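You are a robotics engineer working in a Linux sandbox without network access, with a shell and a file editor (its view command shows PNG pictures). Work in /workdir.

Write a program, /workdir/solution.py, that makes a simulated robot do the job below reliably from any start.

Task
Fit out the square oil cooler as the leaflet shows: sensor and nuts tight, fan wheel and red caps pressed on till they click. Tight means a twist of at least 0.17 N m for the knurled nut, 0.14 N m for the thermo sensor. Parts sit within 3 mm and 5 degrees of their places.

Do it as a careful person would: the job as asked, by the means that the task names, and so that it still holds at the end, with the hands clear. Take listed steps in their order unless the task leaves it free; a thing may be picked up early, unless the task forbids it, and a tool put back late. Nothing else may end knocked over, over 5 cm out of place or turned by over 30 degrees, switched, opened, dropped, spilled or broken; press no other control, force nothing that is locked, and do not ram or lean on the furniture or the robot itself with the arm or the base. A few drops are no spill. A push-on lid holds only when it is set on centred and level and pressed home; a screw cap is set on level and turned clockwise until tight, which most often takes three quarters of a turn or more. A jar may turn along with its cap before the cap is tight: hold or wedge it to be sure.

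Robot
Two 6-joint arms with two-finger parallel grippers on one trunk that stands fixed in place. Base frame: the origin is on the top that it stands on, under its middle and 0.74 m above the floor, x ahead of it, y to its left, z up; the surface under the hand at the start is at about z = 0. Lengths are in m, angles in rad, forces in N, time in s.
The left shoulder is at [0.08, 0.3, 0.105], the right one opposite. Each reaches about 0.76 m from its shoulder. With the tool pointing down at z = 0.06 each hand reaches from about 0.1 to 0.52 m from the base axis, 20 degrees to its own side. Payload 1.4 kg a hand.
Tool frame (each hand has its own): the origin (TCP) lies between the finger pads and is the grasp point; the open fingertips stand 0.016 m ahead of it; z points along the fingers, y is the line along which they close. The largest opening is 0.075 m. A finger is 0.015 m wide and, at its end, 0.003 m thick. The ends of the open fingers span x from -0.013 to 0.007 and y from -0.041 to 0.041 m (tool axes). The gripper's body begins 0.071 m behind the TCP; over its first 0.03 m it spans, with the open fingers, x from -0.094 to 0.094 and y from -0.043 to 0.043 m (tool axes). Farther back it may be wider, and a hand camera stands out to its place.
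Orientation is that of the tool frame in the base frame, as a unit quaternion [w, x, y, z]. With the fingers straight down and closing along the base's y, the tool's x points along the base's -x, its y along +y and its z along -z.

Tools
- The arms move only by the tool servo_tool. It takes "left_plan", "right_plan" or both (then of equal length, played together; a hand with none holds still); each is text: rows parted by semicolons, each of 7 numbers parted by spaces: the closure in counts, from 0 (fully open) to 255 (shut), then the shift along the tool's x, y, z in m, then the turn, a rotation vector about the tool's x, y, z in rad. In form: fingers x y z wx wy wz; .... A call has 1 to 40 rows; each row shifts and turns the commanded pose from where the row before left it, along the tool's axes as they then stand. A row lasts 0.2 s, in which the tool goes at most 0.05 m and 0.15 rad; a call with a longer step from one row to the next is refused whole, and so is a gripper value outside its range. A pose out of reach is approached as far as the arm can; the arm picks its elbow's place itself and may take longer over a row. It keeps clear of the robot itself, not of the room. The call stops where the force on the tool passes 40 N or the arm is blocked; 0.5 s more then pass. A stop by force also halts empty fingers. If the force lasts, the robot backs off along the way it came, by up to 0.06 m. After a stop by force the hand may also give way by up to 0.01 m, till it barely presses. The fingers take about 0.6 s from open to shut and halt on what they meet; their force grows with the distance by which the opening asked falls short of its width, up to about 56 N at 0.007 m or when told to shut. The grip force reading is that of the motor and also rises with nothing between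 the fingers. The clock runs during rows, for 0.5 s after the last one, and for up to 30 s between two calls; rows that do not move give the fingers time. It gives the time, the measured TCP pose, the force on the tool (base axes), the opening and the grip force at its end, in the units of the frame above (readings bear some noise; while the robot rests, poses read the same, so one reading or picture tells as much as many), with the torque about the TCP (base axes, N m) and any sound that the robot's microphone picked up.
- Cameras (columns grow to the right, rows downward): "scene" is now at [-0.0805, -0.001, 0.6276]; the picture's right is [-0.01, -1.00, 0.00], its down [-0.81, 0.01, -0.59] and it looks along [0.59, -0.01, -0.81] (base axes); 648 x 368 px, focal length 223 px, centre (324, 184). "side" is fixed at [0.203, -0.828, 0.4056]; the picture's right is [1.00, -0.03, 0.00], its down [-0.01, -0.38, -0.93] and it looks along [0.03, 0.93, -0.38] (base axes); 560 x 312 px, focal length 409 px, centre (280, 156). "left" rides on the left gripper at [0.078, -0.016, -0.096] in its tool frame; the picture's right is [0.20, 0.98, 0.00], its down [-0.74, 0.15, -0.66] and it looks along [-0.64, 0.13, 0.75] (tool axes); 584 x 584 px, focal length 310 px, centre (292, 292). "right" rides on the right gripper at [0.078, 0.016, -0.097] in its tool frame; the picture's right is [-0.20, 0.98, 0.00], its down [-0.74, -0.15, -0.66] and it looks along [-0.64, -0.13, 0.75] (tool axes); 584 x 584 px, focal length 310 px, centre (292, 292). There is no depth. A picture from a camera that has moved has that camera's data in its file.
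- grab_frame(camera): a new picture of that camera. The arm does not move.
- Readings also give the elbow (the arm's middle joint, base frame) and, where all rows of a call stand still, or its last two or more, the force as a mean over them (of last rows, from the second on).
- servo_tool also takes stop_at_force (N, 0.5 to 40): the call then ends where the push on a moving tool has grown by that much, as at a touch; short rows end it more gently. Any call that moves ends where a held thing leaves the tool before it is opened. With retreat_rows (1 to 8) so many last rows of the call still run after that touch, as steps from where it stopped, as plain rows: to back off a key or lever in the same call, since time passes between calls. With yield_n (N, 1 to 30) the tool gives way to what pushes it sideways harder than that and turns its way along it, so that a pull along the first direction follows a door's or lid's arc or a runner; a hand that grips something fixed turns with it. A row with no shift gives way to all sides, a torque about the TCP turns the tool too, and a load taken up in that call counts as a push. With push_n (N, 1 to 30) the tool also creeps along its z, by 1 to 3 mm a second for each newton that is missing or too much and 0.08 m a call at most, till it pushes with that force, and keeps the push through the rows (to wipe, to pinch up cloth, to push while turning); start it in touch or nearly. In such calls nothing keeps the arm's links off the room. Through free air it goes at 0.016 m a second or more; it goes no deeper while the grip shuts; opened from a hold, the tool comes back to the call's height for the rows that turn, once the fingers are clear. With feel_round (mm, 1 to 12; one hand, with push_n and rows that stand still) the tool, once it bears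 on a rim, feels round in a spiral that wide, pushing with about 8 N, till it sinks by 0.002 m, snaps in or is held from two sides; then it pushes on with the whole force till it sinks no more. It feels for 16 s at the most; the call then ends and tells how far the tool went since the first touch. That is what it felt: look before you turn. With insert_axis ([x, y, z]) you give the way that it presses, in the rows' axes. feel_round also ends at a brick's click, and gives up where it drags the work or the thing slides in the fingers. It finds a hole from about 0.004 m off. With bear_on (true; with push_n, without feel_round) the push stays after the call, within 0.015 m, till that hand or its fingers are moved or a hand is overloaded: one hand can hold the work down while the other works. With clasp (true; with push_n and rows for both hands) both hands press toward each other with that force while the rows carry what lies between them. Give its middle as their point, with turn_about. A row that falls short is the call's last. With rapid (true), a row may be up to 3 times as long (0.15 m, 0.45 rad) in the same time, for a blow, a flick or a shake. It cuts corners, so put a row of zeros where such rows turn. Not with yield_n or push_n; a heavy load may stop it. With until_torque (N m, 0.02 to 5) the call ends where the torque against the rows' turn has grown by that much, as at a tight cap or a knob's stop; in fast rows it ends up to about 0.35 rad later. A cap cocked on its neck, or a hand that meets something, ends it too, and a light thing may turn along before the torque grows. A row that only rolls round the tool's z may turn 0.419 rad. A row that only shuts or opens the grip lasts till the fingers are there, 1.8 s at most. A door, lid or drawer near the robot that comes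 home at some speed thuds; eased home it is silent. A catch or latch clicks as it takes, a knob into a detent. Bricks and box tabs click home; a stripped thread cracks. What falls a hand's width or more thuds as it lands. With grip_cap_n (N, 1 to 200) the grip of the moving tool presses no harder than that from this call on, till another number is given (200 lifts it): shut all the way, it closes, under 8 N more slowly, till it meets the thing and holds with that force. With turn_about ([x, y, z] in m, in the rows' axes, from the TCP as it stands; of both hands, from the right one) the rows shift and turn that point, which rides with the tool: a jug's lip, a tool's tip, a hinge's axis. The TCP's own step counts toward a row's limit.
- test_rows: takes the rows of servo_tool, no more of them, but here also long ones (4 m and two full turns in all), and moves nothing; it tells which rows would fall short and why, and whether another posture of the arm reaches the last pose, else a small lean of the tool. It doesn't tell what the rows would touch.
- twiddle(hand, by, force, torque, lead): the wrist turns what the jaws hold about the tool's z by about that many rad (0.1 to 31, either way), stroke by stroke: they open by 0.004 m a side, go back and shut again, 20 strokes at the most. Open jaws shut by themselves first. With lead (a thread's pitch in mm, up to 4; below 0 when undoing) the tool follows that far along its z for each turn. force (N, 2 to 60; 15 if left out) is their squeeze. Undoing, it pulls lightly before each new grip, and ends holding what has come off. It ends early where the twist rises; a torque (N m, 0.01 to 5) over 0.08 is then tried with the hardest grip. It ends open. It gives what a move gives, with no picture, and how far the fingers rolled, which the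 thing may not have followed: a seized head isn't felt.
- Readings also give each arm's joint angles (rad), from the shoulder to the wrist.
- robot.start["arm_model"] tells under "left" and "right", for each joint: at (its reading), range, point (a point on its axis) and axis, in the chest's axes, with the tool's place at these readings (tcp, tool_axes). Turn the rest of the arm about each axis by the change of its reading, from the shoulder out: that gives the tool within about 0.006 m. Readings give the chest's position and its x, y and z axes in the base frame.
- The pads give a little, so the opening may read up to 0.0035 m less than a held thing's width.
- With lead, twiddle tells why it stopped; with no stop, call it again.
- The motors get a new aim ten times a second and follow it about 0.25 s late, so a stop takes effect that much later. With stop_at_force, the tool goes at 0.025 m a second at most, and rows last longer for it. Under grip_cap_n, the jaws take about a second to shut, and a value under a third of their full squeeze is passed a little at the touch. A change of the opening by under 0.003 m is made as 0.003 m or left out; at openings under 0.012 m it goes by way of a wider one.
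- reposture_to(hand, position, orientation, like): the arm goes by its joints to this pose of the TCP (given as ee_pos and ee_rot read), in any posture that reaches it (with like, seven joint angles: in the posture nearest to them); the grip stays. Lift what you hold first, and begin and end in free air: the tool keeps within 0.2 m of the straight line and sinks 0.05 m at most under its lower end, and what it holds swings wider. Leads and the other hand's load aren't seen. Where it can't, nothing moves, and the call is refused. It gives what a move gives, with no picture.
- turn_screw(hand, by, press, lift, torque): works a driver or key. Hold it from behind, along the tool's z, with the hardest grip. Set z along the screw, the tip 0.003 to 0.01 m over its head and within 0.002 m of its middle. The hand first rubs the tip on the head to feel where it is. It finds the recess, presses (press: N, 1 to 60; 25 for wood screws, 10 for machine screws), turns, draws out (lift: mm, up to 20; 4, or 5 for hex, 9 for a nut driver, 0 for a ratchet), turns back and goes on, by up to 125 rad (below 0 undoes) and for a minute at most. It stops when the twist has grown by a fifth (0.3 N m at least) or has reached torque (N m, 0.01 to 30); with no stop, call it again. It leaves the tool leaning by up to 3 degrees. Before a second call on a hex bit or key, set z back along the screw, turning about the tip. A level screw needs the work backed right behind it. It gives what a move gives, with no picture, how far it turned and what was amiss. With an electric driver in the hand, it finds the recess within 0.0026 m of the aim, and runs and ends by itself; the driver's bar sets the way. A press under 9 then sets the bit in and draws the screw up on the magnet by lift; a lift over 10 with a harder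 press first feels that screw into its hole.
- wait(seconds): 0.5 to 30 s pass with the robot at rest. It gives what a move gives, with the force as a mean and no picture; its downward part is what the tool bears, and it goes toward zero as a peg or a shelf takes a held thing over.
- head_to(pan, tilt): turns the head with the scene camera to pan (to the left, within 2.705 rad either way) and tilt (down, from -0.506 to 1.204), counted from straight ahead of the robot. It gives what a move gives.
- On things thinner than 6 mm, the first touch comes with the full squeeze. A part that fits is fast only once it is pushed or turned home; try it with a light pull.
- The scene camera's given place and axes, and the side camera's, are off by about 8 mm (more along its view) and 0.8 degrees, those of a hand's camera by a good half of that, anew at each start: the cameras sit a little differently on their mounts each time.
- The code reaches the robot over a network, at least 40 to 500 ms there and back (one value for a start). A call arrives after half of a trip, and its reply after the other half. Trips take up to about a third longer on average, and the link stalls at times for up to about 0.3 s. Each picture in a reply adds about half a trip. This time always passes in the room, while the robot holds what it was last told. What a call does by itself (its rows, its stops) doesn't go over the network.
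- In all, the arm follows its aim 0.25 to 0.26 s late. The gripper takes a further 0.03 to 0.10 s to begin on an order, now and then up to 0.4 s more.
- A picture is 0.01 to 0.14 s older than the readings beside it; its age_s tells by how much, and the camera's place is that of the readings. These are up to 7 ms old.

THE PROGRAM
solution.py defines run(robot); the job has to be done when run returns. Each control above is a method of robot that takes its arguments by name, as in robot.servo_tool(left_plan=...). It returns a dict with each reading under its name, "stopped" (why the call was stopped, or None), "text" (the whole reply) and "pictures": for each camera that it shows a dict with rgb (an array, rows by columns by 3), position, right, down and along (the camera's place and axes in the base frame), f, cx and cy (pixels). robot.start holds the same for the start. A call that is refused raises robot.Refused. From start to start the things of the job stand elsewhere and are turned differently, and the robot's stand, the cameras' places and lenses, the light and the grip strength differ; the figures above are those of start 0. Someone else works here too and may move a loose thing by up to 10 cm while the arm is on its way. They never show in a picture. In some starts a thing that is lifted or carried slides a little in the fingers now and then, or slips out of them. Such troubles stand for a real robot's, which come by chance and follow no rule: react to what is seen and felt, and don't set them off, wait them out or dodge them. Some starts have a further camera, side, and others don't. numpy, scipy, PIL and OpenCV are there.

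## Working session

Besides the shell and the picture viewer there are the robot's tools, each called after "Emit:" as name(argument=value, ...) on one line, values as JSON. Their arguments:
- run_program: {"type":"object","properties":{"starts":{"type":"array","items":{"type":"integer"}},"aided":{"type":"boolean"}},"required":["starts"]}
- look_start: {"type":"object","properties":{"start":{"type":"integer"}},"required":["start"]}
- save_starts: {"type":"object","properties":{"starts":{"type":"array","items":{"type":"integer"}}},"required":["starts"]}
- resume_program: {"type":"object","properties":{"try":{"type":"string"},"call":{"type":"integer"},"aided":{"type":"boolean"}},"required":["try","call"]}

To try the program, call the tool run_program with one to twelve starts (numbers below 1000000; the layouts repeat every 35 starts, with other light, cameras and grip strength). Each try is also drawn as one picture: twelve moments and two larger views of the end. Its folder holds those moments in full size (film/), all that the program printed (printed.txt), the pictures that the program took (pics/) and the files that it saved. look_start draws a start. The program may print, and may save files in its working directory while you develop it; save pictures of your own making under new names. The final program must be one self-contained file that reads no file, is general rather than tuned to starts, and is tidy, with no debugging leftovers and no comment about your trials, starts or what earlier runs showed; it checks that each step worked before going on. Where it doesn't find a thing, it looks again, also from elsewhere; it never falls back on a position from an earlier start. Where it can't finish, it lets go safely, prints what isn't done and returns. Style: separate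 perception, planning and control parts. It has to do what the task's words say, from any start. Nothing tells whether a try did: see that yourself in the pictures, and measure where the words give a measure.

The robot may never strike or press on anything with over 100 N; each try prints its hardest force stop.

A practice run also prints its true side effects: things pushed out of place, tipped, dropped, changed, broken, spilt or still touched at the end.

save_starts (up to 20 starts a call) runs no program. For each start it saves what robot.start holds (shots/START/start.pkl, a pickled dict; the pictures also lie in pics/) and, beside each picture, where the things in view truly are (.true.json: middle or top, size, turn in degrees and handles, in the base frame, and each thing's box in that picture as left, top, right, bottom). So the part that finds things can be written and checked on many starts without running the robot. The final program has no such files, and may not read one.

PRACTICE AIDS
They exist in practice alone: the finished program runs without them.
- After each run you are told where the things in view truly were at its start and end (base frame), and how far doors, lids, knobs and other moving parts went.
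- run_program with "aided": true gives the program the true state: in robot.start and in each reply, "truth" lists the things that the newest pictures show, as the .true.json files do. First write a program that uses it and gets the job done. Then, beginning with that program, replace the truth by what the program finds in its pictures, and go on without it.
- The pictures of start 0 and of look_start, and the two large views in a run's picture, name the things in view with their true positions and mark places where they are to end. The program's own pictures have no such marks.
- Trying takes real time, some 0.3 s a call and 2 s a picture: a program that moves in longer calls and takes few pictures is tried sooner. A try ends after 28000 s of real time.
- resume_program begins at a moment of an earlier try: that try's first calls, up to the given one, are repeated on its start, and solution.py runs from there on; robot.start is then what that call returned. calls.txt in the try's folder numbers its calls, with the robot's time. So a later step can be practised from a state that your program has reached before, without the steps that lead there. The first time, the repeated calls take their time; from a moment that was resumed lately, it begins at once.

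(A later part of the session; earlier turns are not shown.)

```bash
cat /tmp/bash_jobs.1000/b401c0741306/rc; cat /tmp/bash_jobs.1000/b401c0741306/stdout | cut -c1-260; cat /tmp/bash_jobs.1000/b401c0741306/stderr | tail -20; cd /workdir; wc -l src/*.py; ps aux | grep python | head
```

```text
   129 src/a_geometry.py
    49 src/a_kinematics.py
   151 src/b_solids.py
   198 src/c_models.py
    25 src/c_robot.py
   223 src/d_tracker.py
   193 src/e_belief.py
   150 src/f_scene.py
   224 src/g_finder.py
   114 src/h_space.py
   335 src/i_grasps.py
   156 src/j_control.py
   405 src/k_job.py
  2352 total
agent     6570  0.0  0.0   4320  2636 ?        S    13:15   0:00 grep pythoncat: /tmp/bash_jobs.1000/b401c0741306/rc: No such file or directory
```

```bash
cd /workdir; cat src/a_geometry.py src/a_kinematics.py src/b_solids.py src/c_robot.py
```

```text
"""Fits out the square oil cooler: sensor, caps, spacers, shroud, motor, wheel, guard, nuts.

Perception fits outlines of the known parts to the pictures and learns from them how far the
arms and cameras are from their readings. Planning picks grasps and ways that the joints allow.
Control moves the arms, and the job checks every step before it goes on.
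"""
import itertools
from dataclasses import dataclass, field, replace

import cv2
import numpy as np
from scipy.linalg import block_diag
from scipy.sparse.csgraph import dijkstra
from scipy.spatial import ConvexHull, KDTree
from scipy.spatial.transform import Rotation

MM = 1e-3
DEG = np.pi / 180
UP = np.array([0.0, 0.0, 1.0])


# ======================================================================================
# Geometry: poses are 4 x 4 matrices, a twist is a shift followed by a rotation vector
# ======================================================================================

def mm(*values):
    return np.array(values, float) * MM


def norm(v):
    return np.linalg.norm(v, axis=-1)


def unit(v):
    return v / np.maximum(norm(v), 1e-12)[..., None]


def wrap(angle, period=2 * np.pi):
    return (angle + period / 2) % period - period / 2


def skew(v):
    return np.array([[0, -v[2], v[1]], [v[2], 0, -v[0]], [-v[1], v[0], 0]], float)


def rotation(vector):
    angle = float(np.sqrt(np.dot(vector, vector)))
    if angle < 1e-12:
        return np.eye(3)
    k = skew(vector) / angle
    return np.eye(3) + np.sin(angle) * k + (1 - np.cos(angle)) * k @ k


def rotation_vector(matrix):
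    return Rotation.from_matrix(matrix[:3, :3]).as_rotvec()


def turn_between(a, b):
    """The shortest rotation vector that takes the direction a to b."""
    axis = np.cross(a, b)
    return unit(axis) * np.arctan2(norm(axis), np.dot(a, b))


def pose(position=(0, 0, 0), matrix=None):
    out = np.eye(4)
    out[:3, 3] = position
    if matrix is not None:
        out[:3, :3] = matrix
    return out


def upright(x=0.0, y=0.0, z=0.0, yaw=0.0):
    return pose((x, y, z), rotation(UP * yaw))


def turned(axis, angles):
    """Poses turned about the x, y or z axis (0, 1, 2), one for each angle."""
    a, b = (axis + 1) % 3, (axis + 2) % 3
    out = np.tile(np.eye(4), np.shape(angles) + (1, 1))
    out[..., a, a] = out[..., b, b] = np.cos(angles)
    out[..., b, a], out[..., a, b] = np.sin(angles), -np.sin(angles)
    return out


def inverse(frame):
    out = frame.copy()
    out[..., :3, :3] = np.swapaxes(frame[..., :3, :3], -1, -2)
    out[..., :3, 3:] = -out[..., :3, :3] @ frame[..., :3, 3:]
    return out


def apply(frame, points):
    return np.asarray(points) @ frame[:3, :3].T + frame[:3, 3]


def from_twist(twist):
    return pose(twist[:3], rotation(twist[3:]))


def to_twist(frame):
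    return np.r_[frame[:3, 3], rotation_vector(frame)]


def adjoint(frame):
    """Takes a small twist given in a frame to the frame's parent."""
    r = frame[:3, :3]
    return np.block([[r, skew(frame[:3, 3]) @ r], [np.zeros((3, 3)), r]])


def shifted(frame, shift):
    return pose(shift) @ frame


def raised(frame, height):
    return shifted(frame, UP * height)


def yaw_of(frame):
    return np.arctan2(frame[1, 0] - frame[0, 1], frame[0, 0] + frame[1, 1])


def tilt_of(frame):
    return np.arccos(np.clip(frame[2, 2], -1, 1))


def spread(*sigmas):
    return np.diag(np.square(sigmas))


# ======================================================================================
# Kinematics: angles are swing, shoulder, elbow, wrist pitch, wrist yaw and roll, all zero
# with the upper arm upright and the hand stretched ahead. Arrays of postures are allowed.
# ======================================================================================

BASES = {"left": mm(60, 300, 105), "right": mm(60, -300, 105)}
LINKS = mm((20, 0, 0), (0, 0, 264), (245, 0, 60), (74, 0, 0), (0, 0, 0), (166.3, 0, -44))
AXES = (2, 1, 1, 1, 2, 0)
LOWEST = np.array([-2.5, -1.536, -1.25, -1.536, -1.536, -2.059])
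HIGHEST = np.array([2.5, 2.059, 1.483, 1.536, 1.536, 2.059])
FINGERS_AHEAD = turned(1, np.pi / 2)
FINGERS_DOWN = turned(1, np.pi)


def link_frames(side, angles, faults=(np.eye(4),) * 7):
    """The frames of the six links, each at its joint, and that of the tool."""
    frames, frame = [], pose(BASES[side])
    for index, (axis, link) in enumerate(zip(AXES, LINKS)):
        frames.append(frame @ faults[index] @ turned(axis, angles[..., index]))
        frame = frames[-1] @ pose(link)
    return frames + [frame @ faults[6] @ FINGERS_AHEAD]


def tool_pose(side, angles):
    return link_frames(side, angles)[-1]


def joint_angles(side, tool):
    """The posture for a pose of the tool; not a number where the arm is too short."""
    out, upper, fore, wrist = LINKS[:4, 0] + 1j * LINKS[:4, 2]
    hand = tool @ inverse(pose(LINKS[5]) @ FINGERS_AHEAD)
    place = hand[..., :3, 3] - BASES[side]
    swing = np.arctan2(place[..., 1], place[..., 0])
    hand = turned(2, -swing) @ hand
    dip = wrap(np.arctan2(-hand[..., 2, 0], hand[..., 0, 0]) - np.pi / 2) + np.pi / 2
    span = norm(place[..., :2]) + 1j * place[..., 2] - out - wrist * np.exp(-1j * dip)
    with np.errstate(invalid="ignore"):
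        bend = np.arccos((abs(upper) ** 2 + abs(span) ** 2 - abs(fore) ** 2) / (2 * abs(upper * span)))
        shoulder = np.pi / 2 - np.angle(span) - bend
        slant = -np.angle((span - upper * np.exp(-1j * shoulder)) / fore)
    return np.stack([swing, shoulder, slant - shoulder, dip - slant, np.arcsin(hand[..., 1, 0].clip(-1, 1)),
                     np.arctan2(-hand[..., 1, 2], hand[..., 1, 1])], -1)


def joint_room(angles):
    """How far the posture is from the nearest end stop."""
    return np.nan_to_num(np.minimum(angles - LOWEST, HIGHEST - angles).min(-1), nan=-1.0)


# ======================================================================================
# Perception: solids, their outlines, and what they hide
# ======================================================================================
# An outline is a list of strokes (points, tangents, shade). The inside of a stroke lies to
# its left; shade is +1 where the inside is the brighter side, -1 the darker, 0 either.

def straight_stroke(a, b, shade, gap):
    count = max(2, int(norm(b - a) / gap + 0.37))
    along = (np.arange(count) + 0.5) / count
    return a + along[:, None] * (b - a), np.tile(unit(b - a), (count, 1)), shade


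def round_stroke(centre, radius, shade, gap):
    count = max(20, int(2 * np.pi * radius / gap))
    angle = np.arange(count) * 2 * np.pi / count
    c, s = np.cos(angle), np.sin(angle)
    return centre + radius * np.c_[c, s, 0 * c], np.c_[-s, c, 0 * c], shade


@dataclass
class Line:
    a: np.ndarray
    b: np.ndarray
    shade: int = 0
    gap: float = 4 * MM

    def strokes(self, eye):
        return [straight_stroke(self.a, self.b, self.shade, self.gap)]

    def hides(self, points, eye):
        return False


@dataclass
class Rod:
    a: np.ndarray
    b: np.ndarray
    radius: float
    shade: int = 0
    gap: float = 4 * MM

    def strokes(self, eye):
        axis = unit(self.b - self.a)
        out = eye - self.a - axis * np.dot(eye - self.a, axis)
        lean = min(1.0, self.radius / max(norm(out), 1e-9))
        front = unit(out) * self.radius * lean
        side = np.cross(axis, unit(out)) * self.radius * np.sqrt(1 - lean ** 2)
        if lean == 1.0:
            return []
        return [straight_stroke(self.a + front + side, self.b + front + side, self.shade, self.gap),
                straight_stroke(self.b + front - side, self.a + front - side, self.shade, self.gap)]

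    def hides(self, points, eye):
        return False


@dataclass
class Hoop:
    """A level ring of round wire."""
    radius: float
    height: float
    wire: float
    gap: float = 5 * MM

    def strokes(self, eye):
        points, tangents, _ = round_stroke(UP * self.height, self.radius, 0, self.gap)
        side = unit(np.cross(tangents, eye - points)) * self.wire
        return [(points + side, tangents, 0), (points - side, -tangents, 0)]

    def hides(self, points, eye):
        return False


@dataclass
class Tube:
    """An upright cylinder. Its edges: t top, s sides, f foot, h bore's top, i bore's foot."""
    x: float
    y: float
    radius: float
    low: float
    high: float
    bore: float = 0.0
    edges: dict = field(default_factory=dict)
    gap: float = 2 * MM

    def strokes(self, eye):
        foot, top = np.array([self.x, self.y, self.low]), np.array([self.x, self.y, self.high])
        rings = {"t": (top, self.radius), "f": (foot, self.radius),
                 "h": (top, self.bore), "i": (foot, self.bore)}
        out = []
        for name, shade in self.edges.items():
            if name == "s":
                out += Rod(foot, top, self.radius, shade, self.gap).strokes(eye)
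            else:
                out.append(round_stroke(*rings[name], shade, self.gap))
        return out

    def hides(self, points, eye):
        slack = 0.1 * MM
        ray = eye - points
        rise = np.where(np.abs(ray[:, 2]) < 1e-9, 1e-9, ray[:, 2])
        ends = (np.array([[self.low + slack], [self.high - slack]]) - points[:, 2]) / rise
        first, last = np.maximum(ends.min(0), 0), np.minimum(ends.max(0), 1)
        start, way = points[:, :2] - (self.x, self.y), ray[:, :2]
        nearest = np.clip(-(start * way).sum(1) / ((way * way).sum(1) + 1e-12), first, last)
        near, enter, leave = (norm(start + way * t[:, None]) for t in (nearest, first, last))
        return ((first < last) & (near < self.radius - slack)
                & (np.maximum(enter, leave) > self.bore + slack))


class Block:
    """A convex body that only hides things."""

    def __init__(self, corners):
        self.corners = np.asarray(corners, float)
        self.faces = np.unique(ConvexHull(self.corners).equations.round(7), axis=0)

    def strokes(self, eye):
        return []

    def hides(self, points, eye):
        height = points @ self.faces[:, :3].T + self.faces[:, 3] + 0.1 * MM
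        slope = (eye - points) @ self.faces[:, :3].T
        slope[np.abs(slope) < 1e-12] = 1e-12
        crossing = -height / slope
        first = np.where(slope < 0, crossing, 0).max(1).clip(0)
        return first < np.where(slope > 0, crossing, 1).min(1).clip(max=1)


@dataclass
class Balls:
    centres: np.ndarray
    radii: np.ndarray

    def hides(self, points, eye):
        ahead = unit(points - eye) @ (self.centres - eye).T
        reached = np.clip(ahead, 0, norm(points - eye)[:, None])
        return (norm(self.centres - eye) ** 2 - reached * (2 * ahead - reached) < self.radii ** 2).any(1)


def hidden(bodies, points, eye):
    """Which points the bodies, pairs of (solids, pose), hide from the eye."""
    out = np.zeros(len(points), bool)
    for solids, frame in bodies:
        back = inverse(frame)
        local, local_eye = apply(back, points), apply(back, eye)
        for solid in solids:
            out |= solid.hides(local, local_eye)
    return out


ROBOT_STANDS = [post(52, 130), crate((-60, 25), (-25, 25), (0, 350)), crate((-150, 0), (-60, 60), (350, 700))]
ROBOT_STANDS += [bulk for y in (300, -300)
                 for bulk in (post(52, 145, (65, y)), crate((22, 98), (y - 102, y + 102), (0, 20)))]


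def robot_balls(side, frames, width, load=()):
    """Centres and radii of balls that cover an arm and its load; the first four cover the upper arm."""
    finger = mm((-1, 2, 12.5, 3.5), (-2, 2.5, 5, 5), (-10, 2, 4, 4), (-1, 3.5, -5, 5.5), (-12, 3, -7, 6),
                (-22, 2, -8, 4), (-1, 6, -18, 7), (-16, 5, -21, 8), (-32, 4, -23, 7), (-3, 9, -32, 9),
                (-24, 8, -38, 11), (-45, 6, -38, 8), (-7, 13, -48, 13), (-35, 12, -54, 13), (-62, 8, -51, 10),
                (-76, 7, -56, 8), (-89, 6, -58, 7))
    finger[:, 1] += width / 2
    stalk = -17 if side == "left" else 17
    body = mm(*[(x, y, -83, 12) for x in (-10, -33, -57, -80) for y in (-31, -10, 10, 31)],
              *[(x, stalk * (x + 15) / 100, -110, 8) for x in (0, 20, 40, 60)],
              (85, stalk, -104, 14), (-44, 0, -118, 33), (-44, 0, -150, 33), (-44, 0, -180, 34))
    shapes = {1: mm(*[(0, 0, z, 46) for z in (80, 140, 200, 264)]),
              2: mm((5, 0, 55, 58), *[(x, 0, 60, 42) for x in (65, 110, 155, 200, 245)]),
              3: mm((35, 0, 15, 40), (74, 0, 65, 36)),
              6: np.vstack([finger, finger * (1, -1, 1, 1), body, np.reshape(load, (-1, 4))])}
    centres = [balls[:, :3] @ np.swapaxes(frames[link][..., :3, :3], -1, -2) + frames[link][..., None, :3, 3]
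               for link, balls in shapes.items()]
    return np.concatenate(centres, -2), np.concatenate([balls[:, 3] for balls in shapes.values()])
```

```bash
cd /workdir; cat src/c_models.py src/d_tracker.py
```

```text
# ======================================================================================
# Perception: models of the things (sizes in mm, origins in the middle of their feet)
# ======================================================================================

def tube(radius, low, high, bore=0.0, at=(0, 0), gap=2.0, **edges):
    return Tube(*mm(*at, radius, low, high, bore), edges, gap * MM)


def chain(points, shade=0, gap=4.0, closed=False):
    points = mm(*points, *points[:closed])
    return [Line(a, b, shade, gap * MM) for a, b in zip(points, points[1:])]


def box_corners(x, y, z):
    return mm(*itertools.product(x, y, z))


CORNERS = [(72, 72), (-72, 72), (-72, -72), (72, -72)]
PORTS = [(114, -40), (-114, -40)]
SENSOR_BOSS = (114, 40)


def cooler_marks():
    """What tells the cooler's two ends apart."""
    label = [(-129.2, 9.8, 46), (-98.9, 9.8, 46), (-98.9, 60.1, 46), (-129.2, 60.1, 46)]
    out = chain(label, 0, 3, True) + [tube(12.7, 46, 55.4, 7.25, SENSOR_BOSS, t=0, h=-1, f=0)]
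    for port in PORTS:
        out += [tube(8.75, 51.7, 64, 6.15, port, t=0, h=-1, s=0), tube(15, 46, 51.7, 0, port, t=0, f=0)]
    return out


def cooler_solids():
    out = [Rod(mm(-84, y, 43.7), mm(84, y, 43.7), 1.5 * MM, 1, 7 * MM) for y in np.linspace(-60, 60, 10)]
    for corner in CORNERS:
        out += [tube(2.85, 45, 122, at=corner, gap=3, s=0), tube(2.85, 122, 136.5, at=corner, gap=1.5, s=0)]
    for side in (1, -1):
        out += chain([(side * 136.7, -80, 44.8), (side * 136.7, 80, 44.8)])
        out += chain([(86, side * 84.4, 44.9), (-86, side * 84.4, 44.9)])
        out += chain([(side * 87.8, -side * 60, 45.5), (side * 87.8, side * 60, 45.5)], -1, 2)
        for end in (1, -1):
            out += chain([(end * 94, side * 83.6, 44.8), (end * 132, side * 83.6, 44.8)])
    return out + cooler_marks() + [Block(box_corners((-136, 136), (-83, 83), (0, 41)))]


def shroud_solids():
    out = [tube(69.9, 0, 60, 66.9, gap=4, t=0, h=0, f=-1, i=1, s=-1),
           tube(27.85, 0, 14, 25.3, t=0, h=0, f=-1), tube(25.3, 0, 5)]
    for corner in CORNERS:
        spoke = upright(yaw=np.arctan2(corner[1], corner[0]))
        out += [tube(8.74, 0.6, 59.7, 3.61, corner, t=0, h=-1, s=-1, f=-1),
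                Block(apply(spoke, box_corners((69, 93), (-2, 2), (0, 60)))),
                Rod(*apply(spoke, mm((30, 0, 3.2), (64, 0, 3.2))), 4.3 * MM, -1, 3 * MM)]
    return out


def guard_solids():
    out = [tube(18.6, 0, 16.7, t=0, s=-1, f=-1)] + [Hoop(*mm(28.9 + 10 * ring, 2.5, 1.05)) for ring in range(5)]
    for corner in CORNERS:
        spoke = upright(yaw=np.arctan2(corner[1], corner[0]))
        out += [tube(7.75, 0.4, 3.8, 3.65, corner, t=0, h=0, f=0),
                Rod(*apply(spoke, mm((20, 0, 3.3), (94, 0, 3.3))), 1.0 * MM)]
    return out


def wheel_solids():
    out = [tube(20.9, 12.3, 23.6, t=0, s=0, f=0), tube(20.9, 0, 12.3)]
    blade = np.array([(17.1, -9.6, 3.3), (58.6, -19.5, 3.3), (63.3, -0.6, 8.7), (59, 18.6, 14.1), (18.9, 1.9, 14.1)])
    for turn in turned(2, np.arange(7) * 2 * np.pi / 7):
        corners = apply(turn, blade)
        out += chain(corners) + [Block(mm(*corners, *(corners - UP)))]
    return out


def motor_solids():
    return [tube(24, 0.8, 25.8, t=0, s=0, f=0), tube(24, 14.9, 21.4, t=1, f=-1), tube(3.95, 26, 39.3, s=0, t=0)]


def sensor_solids():
    foot, top = ([apply(turn, (0, 13.5, z)) for turn in turned(2, np.arange(6) * np.pi / 3)] for z in (8, 20.1))
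    out = chain(foot, 0, 2, True) + chain(top, 0, 2, True) + [Block(mm(*foot, *top))]
    out += [line for edge in zip(foot, top) for line in chain(edge, 0, 2)]
    return out + [tube(8.85, 20.1, 27.6, t=0, s=-1, f=-1), tube(6.8, 0.6, 8, s=0, f=0)]


def finger_outline(width):
    edge = np.array([(5.4, 24.2, -50), (5.6, 16.5, -32), (5.6, 8.5, -13), (5.5, 6.1, 0), (4.9, 3.8, 16),
                     (4.9, 0.8, 16), (-6.3, 0.8, 15), (-18.1, 0.8, 2), (-30.6, 1.6, -12), (-52.4, 3.05, -36)])
    edge[:, 1] += width / 2 / MM
    return chain(edge, -1, 2.5) + chain(edge[::-1] * (1, -1, 1), -1, 2.5)


def gripper_blocks(width):
    """What the gripper hides from its own camera."""
    sections = ((17, -7, 5), (-13, -33, 10), (-62, -82, 32))
    rings = [box_corners((back, 7), (0, thick), (z,)) + (0, width / 2, 0) for z, back, thick in sections]
    fingers = [Block(np.vstack(pair) * (1, side, 1)) for pair in zip(rings, rings[1:]) for side in (1, -1)]
    return fingers + [Block(box_corners((-90, 0), (-50, 50), (-120, -62)))]


@dataclass
class Bulk:
    """The room that a thing takes up: a box whose upright edges are rounded. It may lean ahead."""
    middle: np.ndarray
    half: np.ndarray
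    rounding: float
    lean: float = 0.0

    def distance(self, points):
        """Measured level; under zero within its rounding."""
        return norm(np.maximum(np.abs(points - self.middle) - self.half, 0)[..., :2]) - self.rounding


def post(radius, high, at=(0, 0)):
    return Bulk(mm(*at, high / 2), mm(0, 0, high / 2), radius * MM)


def crate(x, y, z):
    ends = mm(x, y, z)
    return Bulk(ends.mean(1), np.ptp(ends, axis=1) / 2, 0.0)


def wreath(count, radius, z, size):
    """Balls (x, y, z, radius) in a ring."""
    angles = (np.arange(count) + 0.5) * 2 * np.pi / count
    return [(radius * np.cos(angle), radius * np.sin(angle), z, size) for angle in angles]


@dataclass(eq=False)
class Kind:
    name: str
    count: int
    radius: float
    height: float
    folds: int              # how often it looks the same in one turn; 0 where it is round
    solids: list
    bulks: list = None      # it as an obstacle
    balls: list = None      # it as a load
    roughness: float = 0.15  # by how much its outline may be wrong
    clarity: float = 1.0    # how much of its outline shows as edges, compared with other things
    rests: tuple = ()       # how else it can lie: its tilt in degrees and the height of its middle

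    def __post_init__(self):
        size = min(self.radius, self.height / 2)
        self.bulks = self.bulks or [post(self.radius, self.height)]
        self.balls = mm(*(self.balls or wreath(4, self.radius - size, size, size)))
        self.radius, self.height, self.roughness = mm(self.radius, self.height, self.roughness)
        self.middle = UP * self.height / 2
        self.rests = [pose(mm(0, 0, lift)) @ turned(1, tilt * DEG) @ pose(-self.middle) for tilt, lift in self.rests]


COOLER = Kind("oil cooler", 1, 150, 138, 1, cooler_solids(),
              [crate((-138, 138), (-86, 86), (0, 46)), post(12.7, 55.4, SENSOR_BOSS)]
              + [post(3, 138, corner) for corner in CORNERS] + [post(9, 64, port) for port in PORTS])
SHROUD = Kind("fan shroud", 1, 110, 60, 4, shroud_solids(),
              [post(9, 60, corner) for corner in CORNERS] + [post(28, 14)]
              + [post(4, 60, at[:2]) for at in wreath(32, 68.5, 0, 0) + wreath(4, 82, 0, 0)],
              wreath(12, 55, 15, 15) + wreath(4, 102, 9, 9) + wreath(4, 102, 51, 9) + wreath(4, 20, 15, 15))
GUARD = Kind("fan guard", 1, 109, 17, 4, guard_solids(),
             [post(18.6, 17), post(70, 4)] + [post(8, 4, corner) for corner in CORNERS],
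             wreath(20, 62, 5, 5) + wreath(12, 38, 5, 5) + wreath(4, 102, 7, 7) + wreath(4, 82, 5, 5), clarity=0.85)
WHEEL = Kind("fan wheel", 1, 62.5, 24, 7, wheel_solids(), [post(21, 24), post(63, 14)],
             wreath(16, 55, 7, 7) + wreath(8, 30, 7, 7))
MOTOR = Kind("fan motor", 1, 24, 40, 0, motor_solids(), [post(24, 26), post(4, 40)],
             rests=((90, 24), (145, 18.7)))
SENSOR = Kind("thermo sensor", 1, 13.3, 35, 6, sensor_solids(), rests=((90, 11.7), (58, 15)))
CAP = Kind("port cap", 2, 13, 16, 0, [tube(12.9, 0.3, 15.5, t=0, s=0, f=0), tube(9, 0.3, 0.3, f=0)],
           rests=((90, 13), (180, 8)))
SPACER = Kind("rubber spacer", 4, 10, 12, 0, [tube(9.95, 0.5, 11.5, 3.45, t=0, h=0, s=-1, f=-1, i=0)],
              rests=((90, 10),))
NUT = Kind("knurled nut", 4, 12, 16, 0,
           [tube(12, 5.1, 15.6, 3.15, t=0, h=-1, s=0, f=0), tube(6.8, 0, 5.1, 3.15, s=0, f=0, i=-1)],
           rests=((90, 12), (180, 8), (45, 10.5)))
PARTS = [COOLER, SHROUD, GUARD, WHEEL, MOTOR, SENSOR, CAP, NUT, SPACER]

# What stands about. The bench's origin lies on its left edge, under a shelf; a leaflet's in
# the middle of its lower edge. The right end of the bench is taken up by another job.
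BENCH_TOP = crate((-62, 731), (-1030, 0), (0, 0))
OTHER_JOB = (150, 500), (-1400, -1045), (0, 130)
BENCH = Kind("bench", 1, 1500, 0, 1,
             chain([(-62, -1200, 0), (-62, 0, 0), (731, 0, 0), (731, -250, 0)], -1, 15)
             + chain([(600, 45, 205), (97, 45, 205), (97, 295, 205)], 0, 15)
             + chain([(600, 45, 187), (97, 45, 187)], 0, 15) + [Block(box_corners(*OTHER_JOB))],
             [crate((85, 740), (35, 600), (0, 600)), crate((735, 800), (-2000, 600), (0, 900)), crate(*OTHER_JOB)],
             roughness=6)
LEAFLET = Kind("leaflet", 2, 260, 265, 1,
               chain([(0, 210, 3), (0, -210, 3), (148, -210, 265), (148, 210, 265)], 1, 15, True)
               + [Block(mm(*[(x, y, z) for y in (-210, 210) for x, z in ((0, 0), (149, 264), (190, 0))]))],
               [Bulk(mm(75, 0, 132), mm(7, 213, 156), 0.0, 29.5 * DEG), crate((-8, 190), (-212, 212), (0, 3))],
               roughness=2)
TRAY = Kind("scrap tray", 1, 82, 26, 2,
            chain([(60, 53, 25), (-60, 53, 25), (-60, -53, 25), (60, -53, 25)], 0, 8, True)
            + [Block(box_corners((-59, 59), (-52, 52), (0, 24)))], [crate((-63, 63), (-56, 56), (0, 27))], roughness=3)
INSULATOR = Kind("burnt insulator", 1, 14, 32, 0,
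                 [tube(14, 0.3, 10, t=0, s=-1, f=-1), tube(10.3, 10, 31.7, 7.6, t=0, h=-1, s=-1)], roughness=1)
CLUTTER = [TRAY, INSULATOR]
KINDS = sorted([BENCH, LEAFLET] + CLUTTER + PARTS, key=lambda kind: -kind.radius)


# ======================================================================================
# Perception: fitting an outline to the edges of a picture
# ======================================================================================

class Picture:
    def __init__(self, data):
        self.rgb = np.ascontiguousarray(data["rgb"], np.uint8)
        self.size = np.array(self.rgb.shape[1::-1])
        self.focal = float(data["f"])
        self.centre = np.array([data["cx"], data["cy"]]) - 0.5
        axes = np.array([data["right"], data["down"], data["along"]]).T
        self.read_pose = pose(data["position"], Rotation.from_matrix(axes).as_matrix())
        self.smooth = cv2.GaussianBlur(self.rgb.astype(np.float32), (0, 0), 0.7)

    def project(self, points):
        return self.focal * points[..., :2] / np.maximum(points[..., 2:], 1e-3) + self.centre

    def rays(self, pixels):
        flat = (np.asarray(pixels) - self.centre) / self.focal
        return np.concatenate([flat, np.ones(flat.shape[:-1] + (1,))], -1)

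    def contains(self, pixels, margin=3):
        return ((pixels >= margin) & (pixels <= self.size - 1 - margin)).all(-1)

    def sample(self, pixels):
        return cv2.remap(self.smooth, pixels.astype(np.float32), None, cv2.INTER_LINEAR,
                         borderMode=cv2.BORDER_REPLICATE)


def contrast(inner, outer):
    """Of steps in colour: the rise in grey, the size, and how much they count (0 to 1)."""
    third = np.full(3, 1 / 3, np.float32)
    step = inner - outer
    rise = step @ third
    power = np.maximum(2 * (step * step) @ third - rise * rise, 0)
    floor = 3.0 + 0.03 * ((inner + outer) @ third)
    return rise, np.sqrt(power), power / (power + floor * floor)


class Outline:
    """The visible outline of solids at a pose in the camera's frame."""

    def __init__(self, picture, solids, frame, covers=()):
        self.picture = picture
        eye = inverse(frame)[:3, 3]
        strokes = [stroke for solid in solids for stroke in solid.strokes(eye)]
        local = np.vstack([s[0] for s in strokes])
        points = apply(frame, local)
        pixels = picture.project(points)
        facing = ~hidden([(solids, np.eye(4))], local, eye)
        self.shown = facing & (points[:, 2] > 0.02) & picture.contains(pixels)
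        self.shown[self.shown] = ~hidden(covers, points[self.shown], np.zeros(3))
        self.share = self.shown.sum() / max(facing.sum(), 1)
        counts = [len(s[0]) for s in strokes]
        self.shade = np.repeat([s[2] for s in strokes], counts)[self.shown]
        self.stroke = np.repeat(np.arange(len(strokes)), counts)[self.shown]
        self.local, points, self.pixels = local[self.shown], points[self.shown], pixels[self.shown]
        lens = np.zeros((len(points), 2, 3))
        lens[:, 0, 0] = lens[:, 1, 1] = 1
        lens[:, :, 2] = -points[:, :2] / points[:, 2:]
        lens = lens @ frame[:3, :3] * (picture.focal / points[:, 2])[:, None, None]
        tangents = np.vstack([s[1] for s in strokes])[self.shown]
        self.along = unit(np.einsum("nij,nj->ni", lens, tangents))
        self.inward = np.c_[self.along[:, 1], -self.along[:, 0]]
        self.flow = np.concatenate([lens, np.cross(self.local[:, None], lens)], 2)
        self.slope = np.einsum("ni,nij->nj", self.inward, self.flow)

    def __len__(self):
        return len(self.pixels)

    def edges(self, reach):
        """Offsets (pixels, inward) and weights of the edges that cross each normal."""
        offsets = np.arange(-reach - 2, reach + 3)
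        across = self.pixels[:, None] + offsets[:, None] * self.inward[:, None]
        profile = np.mean([self.picture.sample(across + t * self.along[:, None])
                           for t in (-1.3, 0, 1.3)], 0)
        rise, size, weight = contrast(profile[:, 2:], profile[:, :-2])
        size = np.where(self.shade[:, None] * rise < 0, 0, size)
        before, middle, after = size[:, :-2], size[:, 1:-1], size[:, 2:]
        peak = (middle > before) & (middle >= after)
        fine = 0.5 * (after - before) / np.maximum(2 * middle - before - after, 1e-6)
        strongest = cv2.dilate(size.astype(np.float32), np.ones((1, 7), np.uint8))[:, 1:-1]
        weight = peak * weight[:, 1:-1] * np.minimum(1, 2 * middle / (strongest + 1e-6)) ** 2
        return offsets[2:-2] + fine.clip(-0.5, 0.5), weight

    def support(self):
        """The share that lies on edges. Strokes too close to be told apart count less, and less strictly."""
        a, b = KDTree(self.pixels).query_pairs(4.0, output_type="ndarray").T
        close = ((self.stroke[a] != self.stroke[b]) & (np.abs((self.along[a] * self.along[b]).sum(1)) > 0.9)
                 & (np.abs(((self.pixels[a] - self.pixels[b]) * self.inward[a]).sum(1)) < 2.0))
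        crowded = np.isin(np.arange(len(self)), [a[close], b[close]])
        offsets, weights = self.edges(4)
        hits = (weights * np.exp(-0.5 * (offsets / (0.8 + 0.5 * crowded[:, None])) ** 2)).max(1)
        return float(np.average(hits, weights=1 - 0.6 * crowded))


@dataclass
class Fit:
    frame: np.ndarray
    support: float = 0.0      # the share of the visible outline that lies on edges
    share: float = 0.0        # the share of the outline that is in view
    surprise: float = 0.0     # the distance from the guess, in standard deviations
    information: np.ndarray = field(default_factory=lambda: np.zeros((6, 6)))
    pull: np.ndarray = field(default_factory=lambda: np.zeros(6))
    count: int = 0            # of the outline's visible points

    @property
    def merit(self):
        return self.support - 0.002 * self.surprise ** 2

    @property
    def evidence(self):
        """Unlike the merit, this grows with the number of edges that are accounted for."""
        return self.count * (self.merit - 0.42)


def settle_outline(picture, solids, guess, covariance, covers, twist, widths):
    """Draws the outline onto the nearest edges, heeding ever nearer ones."""
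    stiffness = np.linalg.inv(covariance)
    for width in widths:
        outline = Outline(picture, solids, guess @ from_twist(twist), covers)
        if len(outline) < 8:
            return Fit(guess)
        offsets, weights = outline.edges(int(2.5 * width + 2))
        origin = twist
        for _ in range(3):
            miss = offsets - (outline.slope @ (twist - origin))[:, None]
            belief = weights * np.exp(-0.5 * (miss / width) ** 2)
            total = belief.sum(1)
            wanted = (belief * offsets).sum(1) / (total + 1e-9) + outline.slope @ origin
            trust = total / (total + 0.25)
            crowd = np.bincount(outline.stroke, trust)[outline.stroke]
            weighted = outline.slope.T * trust / (0.3 * width ** 2 * (1 + crowd / 8))
            information, pull = weighted @ outline.slope, weighted @ wanted
            twist = np.linalg.solve(information + stiffness, pull)
    return Fit(guess @ from_twist(twist), outline.support(), outline.share,
               float(np.sqrt(twist @ stiffness @ twist)), information, pull, len(outline))


class EdgeChart:
    """Says for many poses at once how well an outline would lie on the edges of a picture."""
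    WAYS = 8

    def __init__(self, outline, guess, reach):
        picture = self.picture = outline.picture
        self.guess = guess
        self.corner = np.maximum(outline.pixels.min(0) - reach, 0).astype(int)
        far = (outline.pixels.max(0) + reach).astype(int)
        patch = picture.smooth[self.corner[1]:far[1], self.corner[0]:far[0]]
        pick = np.unique(np.linspace(0, len(outline) - 1, 170).astype(int))
        self.points = outline.local[pick].T.astype(np.float32)
        angle = np.arctan2(outline.inward[pick, 1], outline.inward[pick, 0])
        turns, way = np.divmod(np.round(angle * self.WAYS / np.pi).astype(int), self.WAYS)
        shade = outline.shade[pick] * np.where(turns % 2, -1, 1)
        layers, self.layer = np.unique(np.c_[way, shade], axis=0, return_inverse=True)
        dx, dy = (cv2.Sobel(patch, -1, i, 1 - i, scale=0.125) for i in (1, 0))
        steepest = contrast(dx, -dx)[1] ** 2 + contrast(dy, -dy)[1] ** 2 + 1e-6
        self.layers = []
        for way, group in itertools.groupby(layers, lambda layer: layer[0]):
            angle = way * np.pi / self.WAYS
            half = dx * np.float32(np.cos(angle)) + dy * np.float32(np.sin(angle))
            rise, size, weight = contrast(patch + half, patch - half)
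            weight = 255 * weight * np.minimum(size * size / steepest, 1) ** 4
            self.layers += [np.where(shade * rise < 0, 0, weight).astype(np.uint8) for _, shade in group]

    def scores(self, twists, slack):
        box = np.ones((2 * int(slack / 2) + 1,) * 2, np.uint8)
        chart = np.array([cv2.GaussianBlur(cv2.dilate(layer, box), (0, 0), 0.6 * slack)
                          for layer in self.layers])
        chart = np.pad(chart, ((0, 0), (1, 1), (1, 1)), constant_values=50)
        scores = []
        for batch in np.array_split(twists, len(twists) // 1000 + 1):
            turns = (self.guess[:3, :3] @ Rotation.from_rotvec(batch[:, 3:]).as_matrix()).astype(np.float32)
            points = (turns.reshape(-1, 3) @ self.points).reshape(len(batch), 3, -1)
            points += apply(self.guess, batch[:, :3]).astype(np.float32)[..., None]
            zoom = self.picture.focal / np.maximum(points[:, 2], 1e-3)
            column, row = ((points[:, i] * zoom + float(self.picture.centre[i] - self.corner[i] + 1.5))
                           .clip(0, chart.shape[2 - i] - 1).astype(np.int32) for i in (0, 1))
            cell = (self.layer.astype(np.int32) * chart.shape[1] + row) * chart.shape[2] + column
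            scores.append(chart.ravel()[cell].mean(1))
        return np.concatenate(scores)


def likely_twists(outline, guess, covariance):
    """A few twists off the guess that lay the outline near edges, by a narrowing random search."""
    root = np.linalg.cholesky(covariance)
    _, doubts, ways = np.linalg.svd(outline.flow.reshape(-1, 6) @ root / np.sqrt(len(outline)),
                                    full_matrices=False)
    if doubts[0] < 1.2:
        return []
    basis = ways @ root.T
    chart = EdgeChart(outline, guess, 4 * doubts[0] + 6)
    chance = np.random.default_rng(0)
    count = int(np.clip(25 * np.prod(1 + doubts / 2.5), 300, 60000))
    matters = doubts > 0.5
    crowd = chance.normal(0, 1.3, (count, 6)) * matters
    for slack, keep, stir in ((4, 300, 1.5), (3, 150, 1.1), (2, 80, 0.8), (2, 40, 0.5), (1, 40, 0)):
        merit = chart.scores(crowd @ basis, slack) - 0.3 * (crowd ** 2).sum(1)
        crowd = crowd[np.argsort(-merit)[:min(keep, count // 12)]]
        if stir:
            young = np.repeat(crowd, 20, 0)
            young += chance.normal(0, 1, young.shape) * np.minimum(stir / (doubts + 1e-9), 0.5) * matters
            crowd = np.vstack([crowd, young])
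    distinct = []
    for member in crowd:
        if all(norm((member - other) * doubts) > 3 for other in distinct):
            distinct.append(member)
    return [member @ basis for member in distinct[:3]]


def fit_outline(picture, solids, guess, covariance, covers=()):
    """The pose near the guess (camera frame; covariance of a twist in the guess's frame)."""
    covariance = covariance + 1e-12 * np.eye(6)
    outline = Outline(picture, solids, guess, covers)
    if len(outline) < 8:
        return Fit(guess)
    fits = [settle_outline(picture, solids, guess, covariance, covers, twist, (2.0, 1.4, 1.0))
            for twist in [np.zeros(6)] + likely_twists(outline, guess, covariance)]
    best = max(fits, key=lambda fit: fit.merit)
    return settle_outline(picture, solids, guess, covariance, covers,
                          to_twist(inverse(guess) @ best.frame), (1.5, 1.0, 0.8))
```

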